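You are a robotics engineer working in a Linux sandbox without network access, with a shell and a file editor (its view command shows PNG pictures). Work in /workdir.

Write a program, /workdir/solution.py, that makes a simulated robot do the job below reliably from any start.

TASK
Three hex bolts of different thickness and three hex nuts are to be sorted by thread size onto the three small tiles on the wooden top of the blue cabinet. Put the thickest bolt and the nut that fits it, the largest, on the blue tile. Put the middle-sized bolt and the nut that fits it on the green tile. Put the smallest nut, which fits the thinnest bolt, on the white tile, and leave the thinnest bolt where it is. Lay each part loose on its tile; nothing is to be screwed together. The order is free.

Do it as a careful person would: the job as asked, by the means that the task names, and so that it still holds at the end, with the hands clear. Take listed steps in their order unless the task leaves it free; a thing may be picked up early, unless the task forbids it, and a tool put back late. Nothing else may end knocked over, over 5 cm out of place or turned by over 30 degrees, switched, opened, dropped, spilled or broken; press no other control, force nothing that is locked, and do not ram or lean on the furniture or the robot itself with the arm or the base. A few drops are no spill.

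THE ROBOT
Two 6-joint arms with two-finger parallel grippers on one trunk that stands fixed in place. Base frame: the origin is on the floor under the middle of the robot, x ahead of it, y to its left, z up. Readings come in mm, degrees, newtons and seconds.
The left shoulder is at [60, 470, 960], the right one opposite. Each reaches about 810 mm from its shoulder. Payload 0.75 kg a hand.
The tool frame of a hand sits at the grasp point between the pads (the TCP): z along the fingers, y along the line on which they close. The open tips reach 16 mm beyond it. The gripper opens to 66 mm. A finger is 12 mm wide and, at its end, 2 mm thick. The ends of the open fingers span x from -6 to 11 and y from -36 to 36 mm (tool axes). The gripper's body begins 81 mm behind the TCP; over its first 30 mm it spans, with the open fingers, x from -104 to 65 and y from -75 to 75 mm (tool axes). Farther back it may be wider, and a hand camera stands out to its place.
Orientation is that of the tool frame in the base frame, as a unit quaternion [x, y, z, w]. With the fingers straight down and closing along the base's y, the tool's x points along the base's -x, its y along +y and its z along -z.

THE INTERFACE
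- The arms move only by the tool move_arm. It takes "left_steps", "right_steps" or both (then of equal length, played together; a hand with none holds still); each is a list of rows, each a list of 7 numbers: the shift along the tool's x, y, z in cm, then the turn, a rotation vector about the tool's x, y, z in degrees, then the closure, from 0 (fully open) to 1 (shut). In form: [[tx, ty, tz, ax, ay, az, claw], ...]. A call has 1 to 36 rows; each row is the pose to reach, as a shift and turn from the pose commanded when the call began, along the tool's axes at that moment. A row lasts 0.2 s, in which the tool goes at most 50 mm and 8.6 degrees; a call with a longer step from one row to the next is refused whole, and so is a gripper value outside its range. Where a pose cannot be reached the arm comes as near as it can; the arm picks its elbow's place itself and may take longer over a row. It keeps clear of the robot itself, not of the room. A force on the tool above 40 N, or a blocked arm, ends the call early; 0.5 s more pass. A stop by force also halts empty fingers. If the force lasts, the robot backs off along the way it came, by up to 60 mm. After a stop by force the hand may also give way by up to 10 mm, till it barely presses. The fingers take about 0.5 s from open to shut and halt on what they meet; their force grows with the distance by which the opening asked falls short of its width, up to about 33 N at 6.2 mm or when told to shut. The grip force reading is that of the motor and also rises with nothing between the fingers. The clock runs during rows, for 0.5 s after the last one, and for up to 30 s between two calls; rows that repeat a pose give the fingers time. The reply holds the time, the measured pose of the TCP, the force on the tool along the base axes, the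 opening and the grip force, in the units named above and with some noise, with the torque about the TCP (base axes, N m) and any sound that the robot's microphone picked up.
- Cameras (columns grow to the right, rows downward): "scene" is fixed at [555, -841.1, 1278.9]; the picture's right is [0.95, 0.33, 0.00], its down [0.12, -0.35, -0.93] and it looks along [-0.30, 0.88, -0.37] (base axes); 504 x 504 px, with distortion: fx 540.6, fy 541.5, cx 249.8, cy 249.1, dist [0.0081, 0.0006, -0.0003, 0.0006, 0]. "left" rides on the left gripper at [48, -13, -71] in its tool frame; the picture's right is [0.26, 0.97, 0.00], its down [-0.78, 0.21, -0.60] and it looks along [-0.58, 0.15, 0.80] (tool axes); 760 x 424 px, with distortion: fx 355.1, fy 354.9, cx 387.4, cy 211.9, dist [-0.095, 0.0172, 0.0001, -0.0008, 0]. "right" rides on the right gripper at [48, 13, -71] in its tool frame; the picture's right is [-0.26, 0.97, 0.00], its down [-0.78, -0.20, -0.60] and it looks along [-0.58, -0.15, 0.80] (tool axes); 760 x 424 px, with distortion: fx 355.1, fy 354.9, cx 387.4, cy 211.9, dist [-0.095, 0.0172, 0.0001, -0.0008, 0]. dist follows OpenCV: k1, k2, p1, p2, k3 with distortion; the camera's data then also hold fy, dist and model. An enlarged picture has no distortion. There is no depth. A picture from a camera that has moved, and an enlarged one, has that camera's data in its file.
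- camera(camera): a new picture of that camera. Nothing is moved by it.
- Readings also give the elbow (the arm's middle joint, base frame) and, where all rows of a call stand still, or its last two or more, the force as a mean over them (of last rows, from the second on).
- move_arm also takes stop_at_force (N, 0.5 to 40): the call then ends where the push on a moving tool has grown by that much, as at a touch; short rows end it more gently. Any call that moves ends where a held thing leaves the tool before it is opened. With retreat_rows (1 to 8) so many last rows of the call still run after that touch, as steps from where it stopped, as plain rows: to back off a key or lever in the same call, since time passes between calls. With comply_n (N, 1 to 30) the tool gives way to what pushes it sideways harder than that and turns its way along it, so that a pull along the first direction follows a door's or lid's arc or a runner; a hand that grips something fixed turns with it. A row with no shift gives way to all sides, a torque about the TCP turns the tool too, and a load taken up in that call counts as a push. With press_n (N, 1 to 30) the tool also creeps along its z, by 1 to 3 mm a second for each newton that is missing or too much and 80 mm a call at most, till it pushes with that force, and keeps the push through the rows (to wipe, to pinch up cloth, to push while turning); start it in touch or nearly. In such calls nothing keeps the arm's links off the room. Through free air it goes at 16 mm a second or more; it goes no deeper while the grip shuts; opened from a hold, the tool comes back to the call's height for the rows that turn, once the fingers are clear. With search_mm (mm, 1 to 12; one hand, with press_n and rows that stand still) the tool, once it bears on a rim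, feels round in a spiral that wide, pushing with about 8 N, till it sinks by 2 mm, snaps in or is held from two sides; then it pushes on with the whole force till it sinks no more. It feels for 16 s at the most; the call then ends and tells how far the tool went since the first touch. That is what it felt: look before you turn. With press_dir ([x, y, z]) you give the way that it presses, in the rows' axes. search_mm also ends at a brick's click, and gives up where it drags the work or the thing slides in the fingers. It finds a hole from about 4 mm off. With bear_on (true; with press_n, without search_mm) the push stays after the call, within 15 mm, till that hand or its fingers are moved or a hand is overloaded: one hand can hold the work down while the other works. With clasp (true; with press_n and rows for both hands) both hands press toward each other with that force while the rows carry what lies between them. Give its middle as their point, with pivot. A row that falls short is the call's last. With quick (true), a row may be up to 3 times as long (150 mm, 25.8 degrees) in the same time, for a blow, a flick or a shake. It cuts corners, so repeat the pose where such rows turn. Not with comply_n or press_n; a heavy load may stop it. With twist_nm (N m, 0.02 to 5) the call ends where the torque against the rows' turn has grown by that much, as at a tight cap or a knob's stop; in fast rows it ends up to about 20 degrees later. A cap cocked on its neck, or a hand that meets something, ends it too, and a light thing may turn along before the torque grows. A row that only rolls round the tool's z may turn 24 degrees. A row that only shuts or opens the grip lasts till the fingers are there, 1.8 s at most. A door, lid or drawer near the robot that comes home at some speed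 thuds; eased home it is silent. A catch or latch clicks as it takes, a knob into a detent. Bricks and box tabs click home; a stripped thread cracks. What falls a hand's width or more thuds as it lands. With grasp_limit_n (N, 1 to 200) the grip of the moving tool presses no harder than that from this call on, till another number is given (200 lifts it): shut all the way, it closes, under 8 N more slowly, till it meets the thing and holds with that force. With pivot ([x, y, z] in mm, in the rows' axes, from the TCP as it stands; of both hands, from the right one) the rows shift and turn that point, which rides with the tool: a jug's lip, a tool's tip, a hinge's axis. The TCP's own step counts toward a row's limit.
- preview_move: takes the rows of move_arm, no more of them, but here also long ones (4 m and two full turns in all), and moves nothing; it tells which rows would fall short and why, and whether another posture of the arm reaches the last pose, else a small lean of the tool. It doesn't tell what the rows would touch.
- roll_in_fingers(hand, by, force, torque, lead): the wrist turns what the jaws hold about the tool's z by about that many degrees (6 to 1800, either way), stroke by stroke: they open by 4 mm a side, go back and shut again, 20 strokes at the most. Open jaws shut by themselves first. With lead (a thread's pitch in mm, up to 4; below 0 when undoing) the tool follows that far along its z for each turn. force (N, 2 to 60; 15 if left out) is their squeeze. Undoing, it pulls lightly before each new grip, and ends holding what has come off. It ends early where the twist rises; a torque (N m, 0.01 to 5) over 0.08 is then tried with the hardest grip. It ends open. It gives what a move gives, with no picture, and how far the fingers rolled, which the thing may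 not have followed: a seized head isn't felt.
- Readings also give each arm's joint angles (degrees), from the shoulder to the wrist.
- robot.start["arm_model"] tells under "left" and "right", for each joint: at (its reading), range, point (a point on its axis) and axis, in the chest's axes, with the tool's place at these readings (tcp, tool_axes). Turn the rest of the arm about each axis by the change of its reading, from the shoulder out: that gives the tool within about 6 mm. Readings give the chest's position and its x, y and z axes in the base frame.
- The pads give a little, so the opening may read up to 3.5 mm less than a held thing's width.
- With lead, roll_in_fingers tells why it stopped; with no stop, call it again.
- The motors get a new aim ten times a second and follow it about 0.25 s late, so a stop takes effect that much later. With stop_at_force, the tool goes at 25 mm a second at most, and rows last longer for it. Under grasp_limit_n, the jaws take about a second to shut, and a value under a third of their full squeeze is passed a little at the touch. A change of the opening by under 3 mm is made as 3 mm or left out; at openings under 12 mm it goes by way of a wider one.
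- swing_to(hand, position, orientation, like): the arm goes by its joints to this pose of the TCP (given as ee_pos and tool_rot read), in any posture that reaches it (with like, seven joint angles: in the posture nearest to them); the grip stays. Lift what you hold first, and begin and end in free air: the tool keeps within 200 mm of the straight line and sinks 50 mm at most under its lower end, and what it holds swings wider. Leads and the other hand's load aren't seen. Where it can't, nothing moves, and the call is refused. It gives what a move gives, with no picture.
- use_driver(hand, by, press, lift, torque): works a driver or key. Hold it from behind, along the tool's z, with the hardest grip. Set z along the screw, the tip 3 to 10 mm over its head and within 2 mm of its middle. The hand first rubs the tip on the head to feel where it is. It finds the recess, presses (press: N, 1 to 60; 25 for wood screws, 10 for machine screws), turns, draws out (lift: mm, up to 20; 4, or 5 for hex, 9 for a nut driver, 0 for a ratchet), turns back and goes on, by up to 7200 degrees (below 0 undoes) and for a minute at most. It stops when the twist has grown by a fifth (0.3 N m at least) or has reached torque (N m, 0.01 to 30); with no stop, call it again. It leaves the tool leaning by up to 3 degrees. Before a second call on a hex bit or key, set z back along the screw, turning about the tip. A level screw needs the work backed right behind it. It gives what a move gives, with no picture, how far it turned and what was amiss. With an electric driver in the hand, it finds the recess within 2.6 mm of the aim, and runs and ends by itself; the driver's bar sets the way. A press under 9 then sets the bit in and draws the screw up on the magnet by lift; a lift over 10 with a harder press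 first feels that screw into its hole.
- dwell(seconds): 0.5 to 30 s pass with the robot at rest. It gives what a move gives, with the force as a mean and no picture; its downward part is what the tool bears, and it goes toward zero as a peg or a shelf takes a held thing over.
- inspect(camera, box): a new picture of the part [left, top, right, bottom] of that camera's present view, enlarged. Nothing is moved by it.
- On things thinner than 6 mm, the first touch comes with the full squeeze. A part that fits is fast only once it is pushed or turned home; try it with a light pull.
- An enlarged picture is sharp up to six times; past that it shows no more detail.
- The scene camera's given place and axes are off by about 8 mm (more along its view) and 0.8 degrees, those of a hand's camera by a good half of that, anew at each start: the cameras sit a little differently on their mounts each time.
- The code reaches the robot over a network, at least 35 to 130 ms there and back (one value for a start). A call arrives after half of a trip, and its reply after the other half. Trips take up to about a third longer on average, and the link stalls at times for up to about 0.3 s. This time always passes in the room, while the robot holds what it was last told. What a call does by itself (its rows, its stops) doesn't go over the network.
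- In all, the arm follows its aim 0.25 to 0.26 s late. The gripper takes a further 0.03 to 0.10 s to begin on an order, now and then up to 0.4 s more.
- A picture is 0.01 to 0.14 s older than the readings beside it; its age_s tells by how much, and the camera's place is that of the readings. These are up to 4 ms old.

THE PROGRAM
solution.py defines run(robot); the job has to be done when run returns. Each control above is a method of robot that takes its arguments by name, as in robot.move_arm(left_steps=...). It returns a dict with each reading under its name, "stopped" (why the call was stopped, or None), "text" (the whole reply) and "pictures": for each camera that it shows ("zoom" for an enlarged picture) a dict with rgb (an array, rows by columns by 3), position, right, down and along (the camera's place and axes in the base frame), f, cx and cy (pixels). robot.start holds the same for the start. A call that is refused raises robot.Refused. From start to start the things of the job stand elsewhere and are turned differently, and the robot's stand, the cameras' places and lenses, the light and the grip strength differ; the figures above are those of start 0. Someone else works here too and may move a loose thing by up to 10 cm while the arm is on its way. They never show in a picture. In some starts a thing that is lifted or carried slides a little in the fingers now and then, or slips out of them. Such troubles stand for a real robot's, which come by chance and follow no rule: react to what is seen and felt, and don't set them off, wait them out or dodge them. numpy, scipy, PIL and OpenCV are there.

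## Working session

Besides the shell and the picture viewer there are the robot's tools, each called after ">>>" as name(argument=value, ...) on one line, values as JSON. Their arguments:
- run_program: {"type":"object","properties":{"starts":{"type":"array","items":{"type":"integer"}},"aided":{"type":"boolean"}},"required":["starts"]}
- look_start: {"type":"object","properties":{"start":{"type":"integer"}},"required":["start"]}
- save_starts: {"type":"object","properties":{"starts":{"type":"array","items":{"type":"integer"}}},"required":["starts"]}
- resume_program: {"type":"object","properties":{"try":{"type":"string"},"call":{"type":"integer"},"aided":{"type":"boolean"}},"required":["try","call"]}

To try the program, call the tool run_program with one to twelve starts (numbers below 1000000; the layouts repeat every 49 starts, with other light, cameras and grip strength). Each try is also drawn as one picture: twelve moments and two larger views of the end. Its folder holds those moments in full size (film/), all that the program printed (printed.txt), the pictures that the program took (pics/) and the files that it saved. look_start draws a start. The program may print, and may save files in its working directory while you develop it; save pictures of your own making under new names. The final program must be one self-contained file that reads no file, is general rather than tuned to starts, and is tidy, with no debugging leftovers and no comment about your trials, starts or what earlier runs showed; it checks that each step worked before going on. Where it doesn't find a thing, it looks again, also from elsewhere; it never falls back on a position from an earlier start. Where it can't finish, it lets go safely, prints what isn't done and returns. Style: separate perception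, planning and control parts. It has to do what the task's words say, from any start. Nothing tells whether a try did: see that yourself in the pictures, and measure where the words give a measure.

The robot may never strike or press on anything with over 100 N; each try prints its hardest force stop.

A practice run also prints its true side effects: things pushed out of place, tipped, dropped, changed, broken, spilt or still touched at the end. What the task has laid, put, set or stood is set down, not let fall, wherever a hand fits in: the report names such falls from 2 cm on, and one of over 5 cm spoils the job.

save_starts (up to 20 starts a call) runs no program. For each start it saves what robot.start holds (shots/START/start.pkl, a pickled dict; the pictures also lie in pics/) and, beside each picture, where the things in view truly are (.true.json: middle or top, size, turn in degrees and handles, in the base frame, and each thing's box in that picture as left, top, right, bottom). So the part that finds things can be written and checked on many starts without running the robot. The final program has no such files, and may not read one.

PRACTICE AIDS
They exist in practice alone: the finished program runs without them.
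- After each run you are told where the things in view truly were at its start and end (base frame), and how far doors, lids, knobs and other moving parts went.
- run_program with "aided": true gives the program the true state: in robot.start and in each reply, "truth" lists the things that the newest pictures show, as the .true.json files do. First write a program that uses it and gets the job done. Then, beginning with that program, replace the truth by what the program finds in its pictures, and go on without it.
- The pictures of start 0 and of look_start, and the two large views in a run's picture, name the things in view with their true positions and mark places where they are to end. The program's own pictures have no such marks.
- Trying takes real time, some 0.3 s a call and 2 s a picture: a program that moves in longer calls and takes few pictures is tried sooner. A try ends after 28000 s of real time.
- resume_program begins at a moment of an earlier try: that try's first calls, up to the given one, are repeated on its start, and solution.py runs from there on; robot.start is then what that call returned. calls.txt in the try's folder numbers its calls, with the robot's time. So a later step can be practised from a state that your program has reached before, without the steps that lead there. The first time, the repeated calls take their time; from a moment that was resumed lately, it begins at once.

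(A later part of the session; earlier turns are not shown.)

```bash
cd /workdir/dev; ls; wc -l src/*.py; cat build.sh dev.sh ed.py; cat inject.py
```

```text
build.sh
col.py
cols.pkl
common.py
core.py
dev.sh
ed.py
f1.py
fing.py
geo.py
inject.py
k2.py
kin.py
lag.py
mont.py
rec.py
rec_only.py
show.py
src
src_007
t1.py
t10.py
t2.py
t3.py
t4.py
t5.py
t6.py
t7.py
t8.py
t9.py
treg.py
v
wrap.py
z0.pkl
z1.pkl
z1.py
z2.pkl
z2.txt
z3.pkl
z3.txt
zreg.py
zset.pkl
zset.py
  101 src/10_geometry.py
  137 src/20_models.py
  199 src/30_views.py
  297 src/40_finding.py
  223 src/45_survey.py
   76 src/50_kinematics.py
  194 src/60_planning.py
  118 src/70_control.py
  209 src/80_hand.py
 1554 total
#!/bin/sh
cd /workdir/dev; cat src/[0-9]*.py > core.py
#!/bin/sh
cd /workdir/dev; ./build.sh; cat core.py wrap.py > ../solution.py; cd ..; python3 -B -c "import solution"
import glob
def sub(a,b):
    hits=[f for f in sorted(glob.glob('/workdir/dev/src/*.py'))+['/workdir/dev/wrap.py'] if a in open(f).read()]
    assert len(hits)==1 and open(hits[0]).read().count(a)==1,(hits,a)
    s=open(hits[0]).read(); open(hits[0],'w').write(s.replace(a,b))
def between(a,z,b):
    hits=[f for f in sorted(glob.glob('/workdir/dev/src/*.py')) if a in open(f).read()]
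    assert len(hits)==1,(hits,a)
    s=open(hits[0]).read(); i=s.index(a); j=s.index(z,i) if z else len(s); open(hits[0],'w').write(s[:i]+b+s[j:])


# ---------------------------------------------------------------- dev fault injection
_I={'n':0,'slip':None}
_att=Sorter.attempt
def _attempt(s,chart,name,colour):
    _I['n']+=1; n=_I['n']; p=chart.parts[name]; _I['slip']=None
    if n==1: p.pose[:3,3]+=[25,55,0]; _log('INJECT part 60')
    if n==2: p.pose[:3,3]+=[-12,-18,0]; _log('INJECT part 22')
    if n==3: chart.tiles[colour].pose[:3,3]+=[-50,60,0]; _log('INJECT tile 80')
    if n==4: _I['slip']=.5; _log('INJECT slip')
    if n==5: _I['slip']=.85; _log('INJECT slip')
    if n==6: _I['slip']=.72; _log('INJECT slip')
    if n==7: chart.tiles[colour].pose[:3,3]+=[22,-22,0]; _log('INJECT tile 31')
    return _att(s,chart,name,colour)
Sorter.attempt=_attempt
_carry=Hand.carry_to
def _carry_to(h,stance,height):
    f,_I['slip']=_I['slip'],None
    if not f: return _carry(h,stance,height)
    _carry(h,replace(stance,place=h.source.place+f*(stance.place-h.source.place)),height)
    h.arm.grip(30); h.arm.grip(0); raise Setback('injected slip')
Hand.carry_to=_carry_to
```

```bash
cd /workdir/dev; cat src/10_geometry.py src/20_models.py src/30_views.py
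```

```text
import functools
import itertools
from collections import Counter
from contextlib import suppress
from dataclasses import dataclass, replace

import cv2
import numpy as np
from scipy.optimize import linear_sum_assignment
from scipy.spatial import cKDTree
from scipy.spatial.transform import Rotation

# =============================================================================
# The job and its things
# =============================================================================

JOB = [(("bolt", 10), "blue"), (("nut", 10), "blue"),
       (("bolt", 8), "green"), (("nut", 8), "green"),
       (("nut", 6), "white")]

NAMES = [(kind, size) for kind in ("nut", "bolt") for size in (6, 8, 10)]
FLATS, BORE, NUT_HEIGHT, HEAD_HEIGHT = 1.6, 0.76, 0.85, 0.7  # times the thread size
SHANK_LENGTH = 35.0
TILE_LENGTH, TILE_WIDTH, TILE_HEIGHT = 150.0, 75.0, 8.0

FULL_OPENING = 66.0
TIP_REACH = 16.0
SIDES = {"left": 1, "right": -1}
UP = np.array([0.0, 0.0, 1.0])


class Setback(Exception):
    """A step has not worked; the robot has to look afresh and plan anew."""


# =============================================================================
# Geometry
# =============================================================================

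def turn(axis, degrees):
    """The pose that turns about the x, y or z axis."""
    i, j = {"x": (1, 2), "y": (2, 0), "z": (0, 1)}[axis]
    cos, sin = np.cos(np.radians(degrees)), np.sin(np.radians(degrees))
    pose = np.eye(4)
    pose[i, i], pose[i, j], pose[j, i], pose[j, j] = cos, -sin, sin, cos
    return pose


def shift(x, y, z):
    pose = np.eye(4)
    pose[:3, 3] = x, y, z
    return pose


def nudged(pose, by=(0, 0, 0), spin=(0, 0, 0)):
    """The pose shifted, and turned about its own origin, along the outer axes."""
    result = pose.copy()
    result[:3, :3] = Rotation.from_rotvec(spin, degrees=True).as_matrix() @ pose[:3, :3]
    result[:3, 3] += by
    return result


def spin_between(pose, other):
    """The rotation vector, in the outer axes, that turns `pose` into `other`."""
    return Rotation.from_matrix(other[:3, :3] @ pose[:3, :3].T).as_rotvec(degrees=True)


def carry(pose, points):
    return np.asarray(points, float) @ pose[:3, :3].T + pose[:3, 3]


def heading(vector):
    return np.degrees(np.arctan2(vector[1], vector[0]))


def wrapped(degrees, period=360.0):
    return (degrees + period / 2) % period - period / 2


def unit(vectors):
    return vectors / np.maximum(np.linalg.norm(vectors, axis=-1, keepdims=True), 1e-9)


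def flat_distance(a, b):
    return np.linalg.norm(np.asarray(a)[..., :2] - np.asarray(b)[..., :2], axis=-1)


def shortfall(value, wanted):
    return np.maximum(0, wanted - value)


def sample_segments(segments, spacing):
    """Evenly spaced points on line segments, and the direction at each."""
    points, directions = [], []
    for a, b in segments:
        count = max(1, round(np.linalg.norm(b - a) / spacing))
        points.append(a + (np.arange(count)[:, None] + 0.5) / count * (b - a))
        directions.append(np.tile(unit(b - a), (count, 1)))
    return np.vstack(points), np.vstack(directions)


# =============================================================================
# Perception: models of the parts
# =============================================================================

class Prism:
    """A regular prism along the x axis of `pose`, with a flat side down."""

    def __init__(self, sides, width, start, end, pose):
        self.width, self.round = width, sides > 6
        self.ends = carry(pose, [[start, 0, 0], [end, 0, 0]])
        faces = np.arange(sides) * 2 * np.pi / sides
        corners = faces + np.pi / sides
        radius = width / 2 / np.cos(np.pi / sides)
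        self.rims = [carry(pose, np.c_[np.full(sides, x), radius * np.sin(corners),
                                       radius * np.cos(corners)]) for x in (start, end)]
        normals = np.vstack([np.c_[0 * faces, np.sin(faces), np.cos(faces)], [-1, 0, 0], [1, 0, 0]])
        self.normals = normals @ pose[:3, :3].T
        self.offsets = np.r_[np.full(sides, width / 2), -start, end] + self.normals @ pose[:3, 3]

    def rim_edges(self):
        return [edge for rim in self.rims for edge in zip(rim, np.roll(rim, 1, axis=0))]

    def side_edges(self, eye):
        """The long edges; of a round prism, the two that bound it as seen from `eye`."""
        if not self.round:
            return list(zip(*self.rims))
        aside = unit(np.cross(self.ends[1] - self.ends[0], eye - self.ends[0])) * self.width / 2
        return [self.ends + aside, self.ends - aside]

    def hides(self, points, eye):
        depth = self.offsets - 0.1 - points @ self.normals.T
        rate = (eye - points) @ self.normals.T + 1e-9
        enters = np.where(rate < 0, depth / rate, 0).max(axis=1)
        leaves = np.where(rate > 0, depth / rate, 1).min(axis=1)
        return np.maximum(enters, 0) < leaves


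class Model:
    """A nut or bolt as it rests on the plane z = 0, to be pinched above the origin along y."""

    def __init__(self, kind, size, lying):
        flats, nut_height, head_height = FLATS * size, NUT_HEIGHT * size, HEAD_HEIGHT * size
        self.name, self.kind, self.lying = (kind, size), kind, lying
        self.usual = lying == (kind == "bolt")
        upright = turn("y", -90) @ turn("x", 30)
        bore = []
        if kind == "nut":
            rest = shift(0, -nut_height / 2, flats / 2) @ turn("z", 90) if lying else upright
            self.prisms = [Prism(6, flats, 0, nut_height, rest)]
            bore = Prism(6, BORE * size, 0, nut_height, rest).rim_edges()
            self.grip_width = nut_height if lying else flats
            self.symmetry = 180 if lying else 60
        else:
            droop = np.degrees(np.arctan2((flats - size) / 2, SHANK_LENGTH))
            rest = shift(0, 0, head_height) @ upright
            if lying:
                rest = shift(-0.37 * SHANK_LENGTH, 0, flats / 2) @ turn("y", droop)
            self.prisms = [Prism(6, flats, -head_height, 0, rest),
                           Prism(16, size, 0, SHANK_LENGTH, rest)]
            self.grip_width = size if lying else flats
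            self.symmetry = 360 if lying else 60
        self.grip_headings = range(0, 360, 180 if lying else 60)
        self.points = np.vstack([ring for prism in self.prisms
                                 for ring in np.linspace(*prism.rims, 7 if prism.round else 2)])
        self.middle = (self.points.min(axis=0) + self.points.max(axis=0)) / 2
        self.height = self.points[:, 2].max()
        self.radius = np.linalg.norm(self.points - self.middle, axis=1).max()
        self.heading_step = min(6, round(75 / self.radius))
        rims = [edge for prism in self.prisms for edge in prism.rim_edges()]
        self.edges = sample_segments(rims + bore + self.prisms[0].side_edges(None), flats / 10)

    def outline(self, eye):
        """Points on the edges that can be seen from `eye`, and the edges' directions."""
        points, directions = self.edges
        for shank in self.prisms[1:]:
            more = sample_segments(shank.side_edges(eye), 3.0)
            points, directions = np.vstack([points, more[0]]), np.vstack([directions, more[1]])
        hidden = np.any([prism.hides(points, eye) for prism in self.prisms], axis=0)
        end_on = np.abs(directions @ unit(eye - self.middle)) > 0.94
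        return points[~hidden & ~end_on], directions[~hidden & ~end_on]


MODELS = [Model(*name, lying) for name in NAMES for lying in (False, True)]


class FingerTips:
    """The outline of both fingertips as a hand's camera sees it, in the frame between the tips."""

    HALF_WIDTH, THICKNESS = 5.0, 2.0

    def __init__(self, opening):
        near = np.array([self.HALF_WIDTH, opening / 2, 0])
        far, outer = near * [-1, 1, 1], near + [0, self.THICKNESS, 0]
        edges = np.array([[near, far], [near, outer],
                          [outer, outer + [2.4, 3.7, -10]], [far, far + [-3.3, 0.9, -10]]])
        self.edges = sample_segments(np.vstack([edges, edges * [1, -1, 1]]), 1.0)
        self.middle = np.zeros(3)
        bulk = np.array([[x * half_width, opening / 2 + y, z] for x in (-1, 1)
                         for half_width, thickness, z in ((5.5, 2.5, 0), (17, 19, -40))
                         for y in (-0.3, thickness)])
        root = np.array([[x, opening / 2 + y, z] for x in (-25, 14) for y in (2, 45) for z in (-38, -70)])
        self.hulls = [hull * [1, y, 1] for hull in (bulk, root) for y in (-1, 1)]

    def outline(self, eye):
        return self.edges


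@dataclass
class Part:
    model: Model
    pose: np.ndarray
    score: float

    @property
    def place(self):
        return self.pose[:3, 3]

    @property
    def middle(self):
        return carry(self.pose, self.model.middle)

    @property
    def points(self):
        return carry(self.pose, self.model.points)

    @property
    def heading(self):
        return heading(self.pose[:, 0])

    def pierces(self, other):
        """Whether this part's axis runs through the other part."""
        axis = np.vstack([np.linspace(*prism.ends, 9) for prism in self.model.prisms])
        local = carry(np.linalg.inv(other.pose) @ self.pose, axis)
        return any((local @ prism.normals.T < prism.offsets + 1.5).all(axis=1).any()
                   for prism in other.model.prisms)


# =============================================================================
# Perception: cameras, pictures and edge fitting
# =============================================================================

class Camera:
    """The lens of a picture, standing at `pose` or else where the picture says."""

    def __init__(self, picture, pose=None):
        self.lens = np.array([[picture["f"], 0, picture["cx"]],
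                              [0, picture.get("fy", picture["f"]), picture["cy"]], [0, 0, 1.0]])
        self.distortion = np.asarray(picture.get("dist", np.zeros(5)), float)
        self.size = np.array(picture["rgb"].shape[1::-1])
        if pose is None:
            pose = shift(*picture["position"])
            pose[:3, :3] = Rotation.from_matrix(
                np.c_[picture["right"], picture["down"], picture["along"]]).as_matrix()
        self.pose = pose

    @property
    def eye(self):
        return self.pose[:3, 3]

    def project(self, points):
        seen = (np.asarray(points, float) - self.eye) @ self.pose[:3, :3] @ self.lens.T
        return seen[..., :2] / np.maximum(seen[..., 2:], 1.0)

    def on_level(self, pixels, height):
        """Where the rays through these pixels meet the level plane at `height`."""
        pixels = np.asarray(pixels, float)
        rays = np.concatenate([pixels, np.ones_like(pixels[..., :1])], axis=-1)
        rays = rays @ np.linalg.inv(self.lens).T @ self.pose[:3, :3].T
        return self.eye + rays * (height - self.eye[2]) / np.minimum(rays[..., 2:], -1e-3)

    def scale(self, point):
        """Pixels per mm at a point."""
        return self.lens[0, 0] / max((point - self.eye) @ self.pose[:3, 2], 1.0)

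    def shows(self, points, margin=0):
        pixels = self.project(points)
        return ((pixels >= margin) & (pixels <= self.size - 1 - margin)).all(axis=-1)

    def box_around(self, point, radius):
        """The part of the raw picture that holds a ball around the point."""
        seen = (point - self.eye) @ self.pose[:3, :3]
        pixel = cv2.projectPoints(seen[None], np.zeros(3), np.zeros(3),
                                  self.lens, self.distortion)[0].ravel()
        half = np.clip(radius * self.scale(point), self.size.min() / 12, self.size.min() / 2)
        pixel = np.clip(pixel, half, self.size - half)
        return [int(value) for value in np.r_[pixel - half, pixel + half]]


class View(Camera):
    """A picture without distortion. `free` marks where the robot's fingers are not in the way."""

    def __init__(self, picture, pose=None, blockers=()):
        super().__init__(picture, pose)
        self.rgb = np.ascontiguousarray(picture["rgb"], dtype=np.uint8)
        if self.distortion.any():
            self.rgb = cv2.undistort(self.rgb, self.lens, self.distortion)
        self.free = np.ones(self.rgb.shape[:2], bool)
        for hull in blockers:
            self.free &= ~self.cover(hull)
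        image = self.rgb.astype(np.float32)
        detail = cv2.GaussianBlur(image, (0, 0), 1.0) - 0.8 * cv2.GaussianBlur(image, (0, 0), 3.0)
        slopes = [cv2.Sobel(detail, -1, *order) for order in ((1, 0), (0, 1))]
        steepness = np.sqrt((slopes[0] ** 2 + slopes[1] ** 2).sum(axis=2))
        clear_edge = 6.0 + 2.0 * np.median(steepness)
        self.slopes = [slope / clear_edge for slope in slopes]

    def cover(self, points):
        """The pixels that the convex hull of these points covers."""
        mask = np.zeros(self.rgb.shape[:2], np.uint8)
        pixels = np.clip(self.project(points), -2e4, 2e4).round().astype(np.int32)
        return cv2.fillConvexPoly(mask, cv2.convexHull(pixels), 1) > 0

    def edge_pixels(self, shape, pose):
        """Visible edge points of a shape: places, pixels and unit normals in the picture."""
        points, directions = shape.outline(carry(np.linalg.inv(pose), self.eye))
        places = carry(pose, points)
        pixels = self.project(places)
        along = unit(self.project(carry(pose, points + 0.1 * directions)) - pixels)
        return places, pixels, along[:, ::-1] * [1, -1]

    def edge_strength(self, pixels, normals, offsets):
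        """How strong an edge runs across each normal at each offset; 1 is a clear edge."""
        spots = pixels[:, None] + offsets[None, :, None] * normals[:, None]
        across = 0
        for step in (-1.5, 0, 1.5):
            at = (spots + step * normals[:, None, ::-1] * [1, -1]).astype(np.float32)
            for axis, slope in enumerate(self.slopes):
                across += cv2.remap(slope, at, None, cv2.INTER_CUBIC) * normals[:, axis, None, None]
        return np.linalg.norm(across, axis=2) / 3

    def crests(self, pixels, normals, offsets):
        """How clearly, from 0 to 1, an edge runs across each normal at just that offset."""
        here, *beside = (self.edge_strength(pixels, normals, offsets + step) for step in (0, -2.5, 2.5))
        return saturated(1.5 * np.maximum(0, here - 0.8 * np.maximum(*beside)))

    def is_free(self, pixels):
        inside = ((pixels >= 0) & (pixels <= self.size - 1)).all(axis=-1)
        at = np.clip(pixels, 0, self.size - 1).round().astype(int)
        return inside & self.free[at[..., 1], at[..., 0]]


def saturated(strength):
    return strength ** 2 / (1 + strength ** 2)


class EdgeSearch:
    """Slides outlines over a window of a view to find where most edges agree with them."""

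    DIRECTIONS = 12

    def __init__(self, view, centre, radius):
        self.view = view
        self.scale = view.scale(centre)
        self.cell = max(1, round(0.45 * self.scale))
        side = int(2 * radius * self.scale / self.cell) * self.cell
        self.corner = (view.project(centre) - side / 2).round()
        cut = np.c_[np.eye(2), -self.corner]
        slope_x, slope_y = (cv2.warpAffine(slope, cut, (side, side)) for slope in view.slopes)
        xx, xy, yy = ((a * b).sum(axis=2) for a, b in
                      ((slope_x, slope_x), (slope_x, slope_y), (slope_y, slope_y)))
        facing, strength = np.arctan2(2 * xy, xx - yy) / 2, saturated(np.sqrt(xx + yy) / 1.5)
        self.maps = np.array([
            cv2.resize(cv2.GaussianBlur(strength * np.cos(facing - angle) ** 16, (0, 0), 0.6 * self.cell),
                       None, fx=1 / self.cell, fy=1 / self.cell, interpolation=cv2.INTER_AREA)
            for angle in np.arange(self.DIRECTIONS, dtype=np.float32) * np.pi / self.DIRECTIONS])

    def slide(self, shape, pose, reach):
        """The best agreement within `reach` mm of `pose`, and the shift in pixels that gives it."""
        _, pixels, normals = self.view.edge_pixels(shape, pose)
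        facing = np.arctan2(normals[:, 1], normals[:, 0]) / np.pi * self.DIRECTIONS
        steps = int(np.ceil(reach * self.scale / self.cell))
        windows = np.lib.stride_tricks.sliding_window_view(self.maps, (2 * steps + 1,) * 2, (1, 2))
        cells = ((pixels + 0.5 - self.corner) // self.cell).astype(int) - steps
        cells = np.clip(cells, 0, windows.shape[1] - 1)
        total = windows[facing.round().astype(int) % self.DIRECTIONS, cells[:, 1], cells[:, 0]].mean(axis=0)
        row, column = np.unravel_index(total.argmax(), total.shape)
        return total[row, column], (np.array([column, row]) - steps) * self.cell


def fit_edges(view, shape, pose, give_z, give_tilt, give_yaw=30.0, catch=0.9):
    """Draws a shape's outline onto the nearest edges. Returns its pose and the share that fits.

    The `give` values say by how many mm or degrees the first pose may be wrong;
    edges within about `catch` mm pull at first.
    """
    scale = view.scale(pose[:3, 3])
    stiffness = np.diag(1 / np.array([30, 30, give_z, give_tilt, give_tilt, give_yaw]) ** 2)
    change = np.zeros(6)
    for reach in np.maximum(1.2, scale * np.geomspace(catch, 0.15, 7)):
        places, pixels, normals = view.edge_pixels(shape, pose)
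        offsets = np.linspace(-2 * reach, 2 * reach, 33)
        strength = view.edge_strength(pixels, normals, offsets)
        peak = (strength[:, 1:-1] >= strength[:, :-2]) & (strength[:, 1:-1] > strength[:, 2:])
        appeal = peak * saturated(strength[:, 1:-1] / 1.5) * np.exp(-(offsets[1:-1] / reach) ** 2 / 2)
        misfit = offsets[1:-1][appeal.argmax(axis=1)]
        weight = appeal.max(axis=1) ** 2 * view.is_free(pixels) / (0.8 * reach) ** 2
        motions = list(np.eye(3)) + [np.radians(np.cross(axis, places - pose[:3, 3])) for axis in np.eye(3)]
        effect = np.array([((view.project(places + 0.01 * motion) - pixels) * normals).sum(axis=1) / 0.01
                           for motion in motions])
        step = np.linalg.solve(effect * weight @ effect.T + stiffness,
                               effect * weight @ misfit - stiffness @ change)
        change += step
        pose = nudged(pose, step[:3], step[3:])
    _, pixels, normals = view.edge_pixels(shape, pose)
    free = view.is_free(pixels)
    return pose, view.crests(pixels, normals, np.zeros(1))[free].sum() / max(free.sum(), 0.6 * len(free))


def snapped(view, shape, pose):
    """The pose moved by a few mm, to where most of the outline lies exactly on edges."""
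    _, pixels, normals = view.edge_pixels(shape, pose)
    step, place = 0.15 * view.scale(pose[:3, 3]), pose[:3, 3]
    crests = view.crests(pixels, normals, step * np.arange(-29, 30))
    shifts = np.mgrid[-20:21, -20:21].reshape(2, -1)
    agreement = np.take_along_axis(crests, (normals @ shifts).round().astype(int) + 29, axis=1).sum(axis=0)
    moved = view.on_level(view.project(place) + step * shifts[:, agreement.argmax()], place[2])
    return nudged(pose, moved - place)


def fit_part(search, model, middle, headings, reach, give_z, give_tilt):
    """A few fits of one model with its middle near `middle`."""
    def slid(start, angle, reach):
        rest = turn("z", angle) @ shift(*-model.middle)
        agreement, moved = search.slide(model, shift(*start) @ rest, reach)
        return Part(model, shift(*view.on_level(view.project(start) + moved, start[2])) @ rest, agreement)

    view = search.view
    trials = sorted((slid(middle, angle, reach) for angle in headings), key=lambda part: -part.score)
    # A long slide changes the perspective, so the best trials are slid once more.
    starts = [slid(part.middle, part.heading, 3.0).pose for part in trials[:2 + len(trials) // 30]]
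    fits = [Part(model, *fit_edges(view, model, pose, give_z, give_tilt)) for pose in starts]
    # Where parallel edges lie close together, a fit may have settled between them.
    return fits + [Part(model, *fit_edges(view, model, snapped(view, model, pose), give_z, give_tilt, catch=0.35))
                   for pose in starts]
```

```bash
cd /workdir/dev; cat src/40_finding.py src/45_survey.py
```

```text
# =============================================================================
# Perception: surfaces, tiles and loose parts
# =============================================================================

# Colours are (log red/green, log blue/green); those of the surfaces count from the wood's,
# which takes out the light's and the camera's cast.
WOOD_COLOUR = np.array([0.26, -0.33])
SURFACE_COLOURS = {"blue": (-0.54, 0.53), "green": (-0.45, 0.10), "white": (-0.23, 0.25), "wood": (0, 0)}
TILE_COLOURS = ("blue", "green", "white")
GLAZE_INSET, GLAZE_HEIGHT = 0.7, 3.0
GOOD_FIT, FAIR_FIT, FAINT_FIT = 0.53, 0.42, 0.35


@dataclass
class Tile:
    colour: str
    pose: np.ndarray  # the middle of its top, with x along its length

    @property
    def place(self):
        return self.pose[:3, 3]

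    @property
    def corners(self):
        signs = np.array([[1, 1, 0], [-1, 1, 0], [-1, -1, 0], [1, -1, 0]])
        return carry(self.pose, signs * [TILE_LENGTH / 2, TILE_WIDTH / 2, 0])

    def margins(self, points):
        """How far inside the tile's edge each point lies."""
        local = np.abs((points - self.place) @ self.pose[:3, :2])
        return ([TILE_LENGTH / 2, TILE_WIDTH / 2] - local).min(axis=-1)

    def margin(self, points):
        return self.margins(points).min()


class Blob:
    """Something small that stands out from a surface at the height `support`.

    `evidence` weighs its pixels; `bare` marks all pixels of the view that show plain wood or tile.
    """

    def __init__(self, view, evidence, support, bare):
        self.evidence, self.support, self.bare = evidence, support, bare
        moments = cv2.moments(evidence)
        self.middle = view.on_level(np.array([moments["m10"], moments["m01"]]) / max(moments["m00"], 1e-6),
                                    support + 4)
        self.area = (evidence > 0.2).sum() / view.scale(self.middle) ** 2


def disc(diameter):
    side = 2 * max(1, round(diameter / 2)) + 1
    return cv2.getStructuringElement(cv2.MORPH_ELLIPSE, (side, side))


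def distance_from(mask):
    return np.minimum(cv2.distanceTransform((~mask).astype(np.uint8), cv2.DIST_L2, 3), 1e4)


def grown(mask, pixels):
    return distance_from(mask) <= pixels


def without_gaps(mask, pixels):
    return ~grown(~grown(mask, pixels), pixels)


def patches(mask, least_area):
    """The outlines of a mask's larger patches."""
    outlines = cv2.findContours(mask.astype(np.uint8), cv2.RETR_EXTERNAL, cv2.CHAIN_APPROX_NONE)[0]
    return [outline for outline in outlines if cv2.contourArea(outline) > least_area]


def filled(outline, like):
    return cv2.drawContours(np.zeros(like.shape, np.uint8), [outline], -1, 1, -1) > 0


def wood_colour(colours):
    """The wood's colour under the cast that best explains these colours as wood and tiles."""
    step = 0.02
    bins = np.arange(-1.2, 1.21, step)
    counts = np.histogram2d(*(colours - WOOD_COLOUR + step / 2).T, bins=[bins, bins])[0]
    density = np.sqrt(cv2.GaussianBlur(counts, (0, 0), 1.5))
    support = density + sum(np.roll(density, -np.round(np.array(offset) / step).astype(int), axis=(0, 1))
                            for offset in SURFACE_COLOURS.values())
    casts = np.stack(np.meshgrid(bins[:-1], bins[:-1], indexing="ij"), axis=-1).reshape(-1, 2)
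    likelihood = np.exp(-(casts ** 2).sum(axis=1) / 0.2 ** 2 / 2)
    return WOOD_COLOUR + casts[(support.ravel() * likelihood).argmax()]


@functools.lru_cache(maxsize=4)
def surfaces(view):
    """For the wood and for each tile's colour, the pixels that show it."""
    logs = np.log(cv2.GaussianBlur(view.rgb.astype(np.float32), (0, 0), 0.9) + 4)
    colour, light = logs[..., [0, 2]] - logs[..., 1:2], logs[..., 1]
    usable = view.free & (light > np.log(22))
    colour -= wood_colour(colour[usable][::7])
    distances = np.array([np.hypot(colour[..., 0] - red, colour[..., 1] - blue)
                          for red, blue in SURFACE_COLOURS.values()])
    nearest = np.where(usable & (distances.min(axis=0) < 0.25), distances.argmin(axis=0), -1)
    masks = {name: nearest == index for index, name in enumerate(SURFACE_COLOURS)}
    if masks["wood"].mean() > 0.01:
        masks["white"] &= light > np.median(light[masks["wood"]]) - 0.05
    return masks


def measure_levels(view):
    """For each whole tile in view, its middle on the table, judged by how large it looks."""
    masks, found = surfaces(view), []
    for colour in TILE_COLOURS:
        for outline in patches(cv2.morphologyEx(masks[colour].astype(np.uint8), cv2.MORPH_OPEN, disc(2)), 500):
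            patch = filled(outline, view.free)
            rim = grown(patch, 0.2 * np.sqrt(patch.sum())) & ~grown(patch, 3)
            cut_off = patch[[0, -1]].any() or patch[:, [0, -1]].any() or (grown(patch, 2) & ~view.free).any()
            rays = view.on_level(outline[:, 0], view.eye[2] - 1000) - view.eye
            flat = rays[:, :2].astype(np.float32)
            middle, sides, angle = cv2.minAreaRect(flat)
            smear = GLAZE_HEIGHT / 1000 * np.abs(turn("z", angle)[:2, :2].T @ middle)
            expected = np.array([TILE_LENGTH, TILE_WIDTH])[::1 if sides[0] > sides[1] else -1]
            shares = (expected - 2 * GLAZE_INSET + smear) / sides
            if (not cut_off and masks["wood"][rim].mean() > 0.5 and abs(np.log(shares[0] / shares[1])) < 0.15
                    and cv2.contourArea(flat) > 0.82 * sides[0] * sides[1] and np.hypot(*middle) < 3700):
                top = view.eye + np.r_[middle, -1000] * np.average(shares, weights=expected ** 2)
                found.append(top - UP * (TILE_HEIGHT - GLAZE_HEIGHT / 2))
    return found


def from_above(view, image, frame, cell, cells, outside=0):
    """An image that belongs to the view, laid out on a level grid around `frame`'s origin."""
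    steps = np.arange(-cells, cells + 1) * cell
    grid = carry(frame, np.stack(np.meshgrid(steps, steps, [0.0], indexing="ij"), axis=-1)[:, :, 0])
    return cv2.remap(image.astype(np.float32), view.project(grid).astype(np.float32), None,
                     cv2.INTER_LINEAR, borderValue=outside)


def match_tile(view, guess, reach, turns, cell, rim_weight=0.0):
    """The tile near `guess` that best parts its colour from the wood, and how well (2 at best).

    What the view leaves open, as when it shows only one edge, stays as guessed. With a
    `rim_weight`, wood all around counts too, which tells a tile from larger things of its colour.
    """
    masks, rim = surfaces(view), 10.0
    votes = masks[guess.colour].astype(np.float32) - masks["wood"]
    steps = np.arange(-round(reach / cell), round(reach / cell) + 1)
    cells = steps[-1] + round((TILE_LENGTH / 2 + rim) / cell) + 1
    inner, outer = (2 * np.round((np.array([TILE_WIDTH, TILE_LENGTH]) / 2 + more) / cell - 0.5).astype(int) + 1
                    for more in (0, rim))
    best = (-np.inf, 0.0, guess)
    for angle in turns:
        frame = guess.pose @ turn("z", angle)
        laid = from_above(view, votes, frame, cell, cells)
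        inside, whole = (cv2.boxFilter(laid, -1, tuple(box.tolist()), normalize=False) for box in (inner, outer))
        searched = np.ix_(steps + cells, steps + cells)
        glaze, wood = inside[searched] / inner.prod(), (inside - whole)[searched] / (outer.prod() - inner.prod())
        surprise = 0.01 * (steps[:, None] ** 2 + steps ** 2) / steps[-1] ** 2 + 1e-4 * abs(angle)
        score, merit = glaze + wood, glaze + rim_weight * wood - surprise
        i, j = np.unravel_index(merit.argmax(), merit.shape)
        if merit[i, j] > best[0]:
            best = merit[i, j], score[i, j], Tile(guess.colour, frame @ shift(steps[i] * cell, steps[j] * cell, 0))
    return best[2], best[1]


def standing_out(view, region, scale):
    """How much each pixel of a region differs from its surface: fully if metal, a little if dark."""
    image = cv2.GaussianBlur(view.rgb, (0, 0), max(0.5, 0.25 * scale))
    image[~region] = np.median(image[region], axis=0)
    surface = cv2.medianBlur(image, 2 * min(100, round(20 * scale)) + 1).astype(np.float32) + 4
    image, size = image.astype(np.float32) + 4, np.linalg.norm(surface, axis=2)
    brightness = (image * surface).sum(axis=2) / size ** 2
    tint = np.linalg.norm(image - brightness[..., None] * surface, axis=2) / size
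    metal = np.clip(np.maximum((tint - 0.05) / 0.04, (brightness - 1.4) / 0.2), 0, 1)
    return region * np.maximum(metal, 0.3 * np.clip((0.75 - brightness) / 0.15, 0, 1))


def surface_regions(view, scale):
    """Each surface's name and its extent in the picture, with whatever lies on it; tiles first."""
    masks, regions = surfaces(view), []
    for colour in TILE_COLOURS:
        plain = cv2.morphologyEx(masks[colour].astype(np.uint8), cv2.MORPH_OPEN, disc(2 * scale))
        regions += [(colour, filled(cv2.convexHull(outline), plain))
                    for outline in patches(plain, 900 * scale ** 2)]
    wood = np.zeros_like(view.free)
    for outline in patches(masks["wood"], 900 * scale ** 2):
        wood |= filled(outline, wood)
    wood = without_gaps(wood, 12 * scale)
    for colour, region in regions:
        wood &= ~grown(region & masks[colour], 3 * scale + 1)
    return [(name, ~grown(~(region & view.free), scale + 1)) for name, region in regions + [("wood", wood)]]


def find_blobs(view, level, tiles):
    """Small things on the wood and on the known tiles; those well inside a surface come first."""
    scale = view.scale(view.on_level(view.size / 2, level))
    layers = [(name, region, standing_out(view, region, scale)) for name, region in surface_regions(view, scale)
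              if region.any() and (name == "wood" or name in tiles)]
    masks, found = surfaces(view), []
    bare = np.any([masks["wood"]] + [masks[colour] & grown(view.cover(tile.corners), 25 * scale)
                                     for colour, tile in tiles.items()], axis=0)
    for _, _, evidence in layers:
        bare &= evidence < 0.1
    for name, region, evidence in layers:
        solid = cv2.GaussianBlur(np.minimum(evidence, 0.3), (0, 0), max(0.5, 0.8 * scale)) > 0.16
        inside = np.minimum(distance_from(~region) / scale, 12)
        for outline in patches(grown(solid, 2.5 * scale), 0):
            blob = Blob(view, evidence * filled(outline, solid), level + TILE_HEIGHT * (name != "wood"), bare)
            length = max(cv2.minAreaRect(outline)[1]) / view.scale(blob.middle)
            if 12 < blob.area < 2500 and length < 120 and (name == "wood" or tiles[name].margin(blob.middle) > -25):
                found.append((np.average(inside, weights=blob.evidence) * min(blob.area, 100), blob))
    return [blob for _, blob in sorted(found, key=lambda entry: -entry[0])]


def identify(view, blob, give_tilt):
    """The best fit of each model to a blob."""
    pixels = np.argwhere(blob.evidence > 0.2)[:, ::-1]
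    extent = np.linalg.norm(pixels - view.project(blob.middle), axis=1).max() / view.scale(blob.middle)
    search, fits = EdgeSearch(view, blob.middle, max(extent, 35) + 15), []
    for model in MODELS:
        middle = view.on_level(view.project(blob.middle), blob.support + model.middle[2])
        reach = abs(extent - model.radius) + 0.2 * model.radius + 3
        headings = np.arange(0, model.symmetry, model.heading_step)
        trials = fit_part(search, model, middle, headings, reach, 6.0, give_tilt)
        fits.append(best_of(replace(part, score=part.score - doubt(view, part, blob)) for part in trials))
    return fits


def doubt(view, part, blob):
    """A true fit covers its blob, covers no bare surface, has surface around it, and rests as usual."""
    body = silhouette(view, part, 0)
    beside = distance_from(body) / view.scale(part.middle)
    covered = blob.evidence[beside < 0.7].sum() / blob.evidence.sum()
    unlike_shadow = blob.evidence[blob.evidence > 0.5].sum() / blob.evidence.sum()
    surrounded = share(blob.bare, (beside > 2) & (beside < 8) & view.free)
    return (0.55 * shortfall(covered / (0.62 + 0.3 * unlike_shadow), 1)
            + 0.7 * shortfall(share(~blob.bare, body), 0.42)
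            + 0.6 * shortfall(surrounded, 0.72) + 0.12 * (not part.model.usual))


def share(mask, among):
    return (mask & among).sum() / max(among.sum(), 1)


def best_of(parts):
    return max(parts, key=lambda part: part.score)


def silhouette(view, part, margin):
    shapes = [view.cover(carry(part.pose, np.vstack(prism.rims))) for prism in part.model.prisms]
    return grown(np.any(shapes, axis=0), margin * view.scale(part.middle))


def seated(view, part, level, tiles):
    """The part moved along the line of sight till it rests on a tile, or else on the wood."""
    def at(height):
        middle = view.on_level(view.project(part.middle), height + part.model.middle[2])
        return replace(part, pose=shift(*middle) @ turn("z", part.heading) @ shift(*-part.model.middle))

    raised = at(level + TILE_HEIGHT)
    return raised if any(tile.margin(raised.middle) > 0 for tile in tiles.values()) else at(level)


def sight_part(view, expected, models, reach, rise):
    """The best fit of the models within `reach` mm beside and `rise` mm above or below the expected part."""
    search = EdgeSearch(view, expected.middle, reach + 1.5 * expected.model.radius + 5)
    distance, fits = np.linalg.norm(expected.middle - view.eye), []
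    for model in models:
        headings = expected.heading + np.arange(-24, 25, model.heading_step)
        layers = round(rise / distance * max(model.radius, 14) / 0.9)
        for lift in np.arange(-layers, layers + 1) * rise / max(layers, 1):
            middle = view.on_level(view.project(expected.middle), expected.place[2] + model.middle[2] + lift)
            for part in fit_part(search, model, middle, headings, reach, min(rise, 8.0), 3.0):
                surprise = (part.place[2] - expected.place[2]) / (rise + 5)
                fits.append(replace(part, score=part.score - 0.06 * surprise ** 2))
    return best_of(fits)


def sight_tile(view, expected):
    """The tile as a close view shows it near its expected place, or None."""
    tile, _ = match_tile(view, expected, 36.0, range(-10, 11, 2), 1.5)
    masks, cell, cells = surfaces(view), 2.0, 50
    glaze, wood = (from_above(view, masks[name], tile.pose, cell, cells) for name in (tile.colour, "wood"))
    steps = np.abs(np.arange(-cells, cells + 1) * cell)
    beyond = np.maximum(steps[:, None] - TILE_LENGTH / 2, steps - TILE_WIDTH / 2)
    inside, around = beyond < -5, (beyond > 8) & (beyond < 20)
    agreeing, disagreeing = glaze[inside].sum(), wood[inside].sum() + glaze[around].sum()
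    return tile if agreeing > max(0.12 * inside.sum(), 4 * disagreeing) else None


def sight_fingers(view, opening):
    """The pose, near the origin, in which a hand's camera sees its own fingertips, and how well they fit."""
    shape, search, trials = FingerTips(opening), EdgeSearch(view, np.zeros(3), 70), []
    for depth in np.arange(-18, 19, 1.5):
        pose = shift(*depth * unit(view.eye))
        agreement, moved = search.slide(shape, pose, 16)
        trials.append((agreement, nudged(pose, view.pose[:3, :2] @ moved / view.scale(pose[:3, 3]))))
    return fit_edges(view, shape, max(trials, key=lambda trial: trial[0])[1], 30.0, 0.6, 0.6)


# =============================================================================
# Perception: the robot's eyes and the chart of the cabinet's top
# =============================================================================

class Eye:
    """The fixed camera. It gives its whole view, or an enlarged one around a point."""

    TILT_ERROR, RANGE = 0.7, np.inf

    def __init__(self, robot, name):
        self.robot, self.name = robot, name
        self.first_picture = robot.start["pictures"][name]

    def camera(self):
        return Camera(self.first_picture)

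    def picture(self, point, radius):
        if point is None:
            return self.robot.camera(camera=self.name)["pictures"][self.name]
        box = self.camera().box_around(point, radius)
        return self.robot.inspect(camera=self.name, box=box)["pictures"]["zoom"]

    def look(self, point=None, radius=None):
        return View(self.picture(point, radius))


class HandEye(Eye):
    """A hand's camera. It finds out how it sits on its mount by looking at the open fingertips."""

    TILT_ERROR, RANGE = 3.0, 300.0

    def __init__(self, robot, arm):
        super().__init__(robot, arm.side)
        self.arm = arm
        self.stated_mount = np.linalg.inv(arm.tip) @ Camera(self.first_picture).pose
        self.mount, self.mount_fit = self.stated_mount, 0.7  # one finger alone makes a fit of a half
        self.load = []  # hulls of what the fingers hold, in the frame between the tips
        self.calibrate(self.first_picture)

    @property
    def calibrated(self):
        return self.mount_fit > 0.88

    def camera(self):
        return Camera(self.first_picture, self.arm.tip @ self.mount)

    def look(self, point=None, radius=None):
        arm, picture = self.arm, self.picture(point, radius)
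        arm.reading = nudged(Camera(picture).pose @ np.linalg.inv(self.stated_mount), arm.origin)
        if point is None and not self.calibrated:
            self.calibrate(picture)
        return View(picture, arm.tip @ self.mount,
                    [carry(arm.tip, hull) for hull in FingerTips(arm.opening).hulls + self.load])

    def calibrate(self, picture):
        if self.arm.opening > FULL_OPENING - 2:
            tip, fit = sight_fingers(View(picture, self.stated_mount), self.arm.opening)
            if fit > self.mount_fit:
                self.mount, self.mount_fit = np.linalg.inv(tip) @ self.stated_mount, fit


class Room:
    """How far places are from things that may be tall: whatever is neither wood nor tile."""

    CELL, CELLS = 5.0, 150

    def __init__(self, view, centre, tiles):
        def laid_out(mask):
            return from_above(view, mask, shift(*centre), self.CELL, self.CELLS) > 0.5

        self.centre, self.eye = centre, view.eye
        flat = np.any([surfaces(view)["wood"]] + [grown(view.cover(tile.corners), 3) for tile in tiles], axis=0)
        labels = cv2.connectedComponents(laid_out(flat).astype(np.uint8))[1]
        top = without_gaps(labels == 1 + np.bincount(labels.ravel(), minlength=2)[1:].argmax(), 4)
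        past_front_edge = np.cumsum(top.sum(axis=1) > 30)[:, None] > 8
        areas = {"standing": np.logical_or.accumulate(top) & laid_out(view.free) & ~top,
                 "unknown": past_front_edge & ~top, "edge": ~top}
        self.distances = {name: (distance_from(area) - distance_from(~area)) * self.CELL
                          for name, area in areas.items()}

    def distance(self, area, points):
        """From what is "standing" on the top, from what is "unknown" beside it, or from any "edge"."""
        cells = ((points - self.centre)[..., :2] / self.CELL).round().astype(int) + self.CELLS
        return self.distances[area][tuple(np.clip(cells, 0, 2 * self.CELLS).T)]

    def clearance(self, area, points):
        """A point in the air is clear if nothing stands under it, or if the top is seen through it."""
        rays = unit(points - self.eye)
        steepness = np.maximum(-rays[:, 2], 0.01)
        behind = points + rays * ((points[:, 2] - self.centre[2]) / steepness)[:, None]
        return np.maximum(self.distance(area, points), np.minimum(self.distance(area, behind), 0)
                          + np.maximum(self.distance(area, behind), 0) * steepness)


def weighted_drift(drifts, place):
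    """How far things appear displaced at a place, judged mostly by the nearest tile."""
    if not drifts:
        return np.zeros(3)
    places, shifts = zip(*drifts)
    return np.average(shifts, axis=0, weights=(flat_distance(places, place) + 30) ** -4)


@dataclass
class Hint:
    """What handling has taught about a place: a weight for or against a part of this name."""
    name: tuple
    place: np.ndarray
    weight: float


class Chart:
    """What lies where on the cabinet's top, gathered from one or more views.

    `centre` is a point on the wood among the tiles; it is measured if it is not known yet.
    """

    def __init__(self, centre, hints):
        self.centre, self.hints = centre, hints
        self.tiles, self.parts, self.room = {}, {}, None
        self.sightings, self.things = [], []  # each is a list of fits, with the best one first
        self.specks = []  # places of things that fit no model

    @property
    def level(self):
        return self.centre[2]

    def missing(self):
        return [name for name in (*TILE_COLOURS, *NAMES) if name not in {**self.tiles, **self.parts}]

    def lies_on(self, name, colour):
        return (name in self.parts and colour in self.tiles
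                and self.tiles[colour].margin(self.parts[name].points) > 0)

    def clutter(self, apart_from):
        """Points on all loose things but one."""
        others = [fits[0].points for fits in self.things if not any(fit is apart_from for fit in fits)]
        specks = [speck for speck in self.specks if flat_distance(apart_from.points, speck).min() > 12]
        return np.vstack([self.centre - 1000 * UP] + others + specks)

    def take_in(self, eye):
        view = eye.look()
        if self.centre is None:
            self.centre = self.measure_centre(eye, view)
        if self.centre is None:
            return
        drifts = self.drifts(view)
        overall = weighted_drift(drifts, view.eye)
        view.pose = nudged(view.pose, -overall)
        self.add_tiles(view)
        self.room = self.room or Room(view, self.centre, self.tiles.values())
        close_ups = []
        for blob in find_blobs(view, self.level, self.tiles):
            if sum(part.score > GOOD_FIT and part.model.usual for part in self.parts.values()) == len(NAMES):
                break
            drift = weighted_drift(drifts, blob.middle)
            place = blob.middle + overall - drift
            examined = any(seen.shows(place, 33 * seen.scale(place)) for seen in close_ups)
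            if not examined and flat_distance(place, self.centre) < 650 and flat_distance(place, view.eye) < eye.RANGE:
                close_up = eye.look(place + drift, 60)
                close_up.pose = nudged(close_up.pose, -drift)
                self.add_things(close_up, place, eye.TILT_ERROR)
                close_ups.append(close_up)

    @staticmethod
    def measure_centre(eye, view):
        rough = measure_levels(view)
        fine = [place for middle in rough for place in measure_levels(eye.look(middle, 115))] or rough
        return np.r_[np.mean(fine, axis=0)[:2], np.median(fine, axis=0)[2]] if fine else None

    def drifts(self, view):
        """For each charted tile that a further view shows, its place and how far it appears displaced."""
        sightings = [(tile, *match_tile(view, tile, 45.0, (-4, 0, 4), 3.0)) for tile in self.tiles.values()]
        return [(tile.place, seen.place - tile.place) for tile, seen, score in sightings if score > 0.8]

    def add_tiles(self, view):
        for colour in set(TILE_COLOURS) - set(self.tiles):
            guess = Tile(colour, shift(*self.centre + TILE_HEIGHT * UP))
            tile, score = match_tile(view, guess, 480.0, range(-90, 90, 5), 3.0, rim_weight=1.0)
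            if score > 1.12:
                self.tiles[colour] = match_tile(view, tile, 8.0, range(-4, 5), 1.0)[0]

    def add_things(self, view, target, give_tilt):
        """Identifies what a close-up shows in its middle or at the target."""
        for whole in find_blobs(view, self.level, self.tiles):
            known = [fits[0] for fits in self.things if fits[0].score > GOOD_FIT]
            for _ in range(3):  # parts that lie close together make one blob
                taken = np.any([~view.free] + [silhouette(view, part, 1.5) for part in known], axis=0)
                blob = Blob(view, whole.evidence * ~taken, whole.support, whole.bare)
                central = view.shows(blob.middle, 27 * view.scale(blob.middle))
                if blob.area < 15 or not (central or flat_distance(blob.middle, target) < 30):
                    break
                fits = [seated(view, part, self.level, self.tiles) for part in identify(view, blob, give_tilt)
                        if share(taken, silhouette(view, part, 0)) < 0.2 + 0.3 * part.model.usual]
                fits.sort(key=lambda part: -part.score)
                if not fits or fits[0].score < FAINT_FIT:
                    self.specks += [blob.middle] * int(blob.area > 0.8 * whole.area)
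                    break
                self.add_thing(fits)
                known.append(fits[0])

    def add_thing(self, fits):
        """Of sightings that would take up the same space, the best one counts."""
        self.sightings.append(fits)
        self.things = []
        for new in sorted(self.sightings, key=lambda sighting: -sighting[0].score):
            if not any(new[0].pierces(old[0]) or old[0].pierces(new[0]) for old in self.things):
                self.things.append(new)
        self.name_things()

    def name_things(self):
        """Shares the six names out among the things so that they fit best overall."""
        merits, fits = np.zeros((len(self.things), len(NAMES))), {}
        for row, thing in enumerate(self.things):
            for part in thing:
                at = row, NAMES.index(part.model.name)
                merit = part.score + sum(hint.weight for hint in self.hints if hint.name == part.model.name
                                         and flat_distance(hint.place, part.place) < 15)
                if merit > max(merits[at], FAIR_FIT):
                    merits[at], fits[at] = merit, part
        pairs = zip(*linear_sum_assignment(merits ** 2, maximize=True))
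        self.parts = {fits[at].model.name: fits[at] for at in pairs if at in fits}
```

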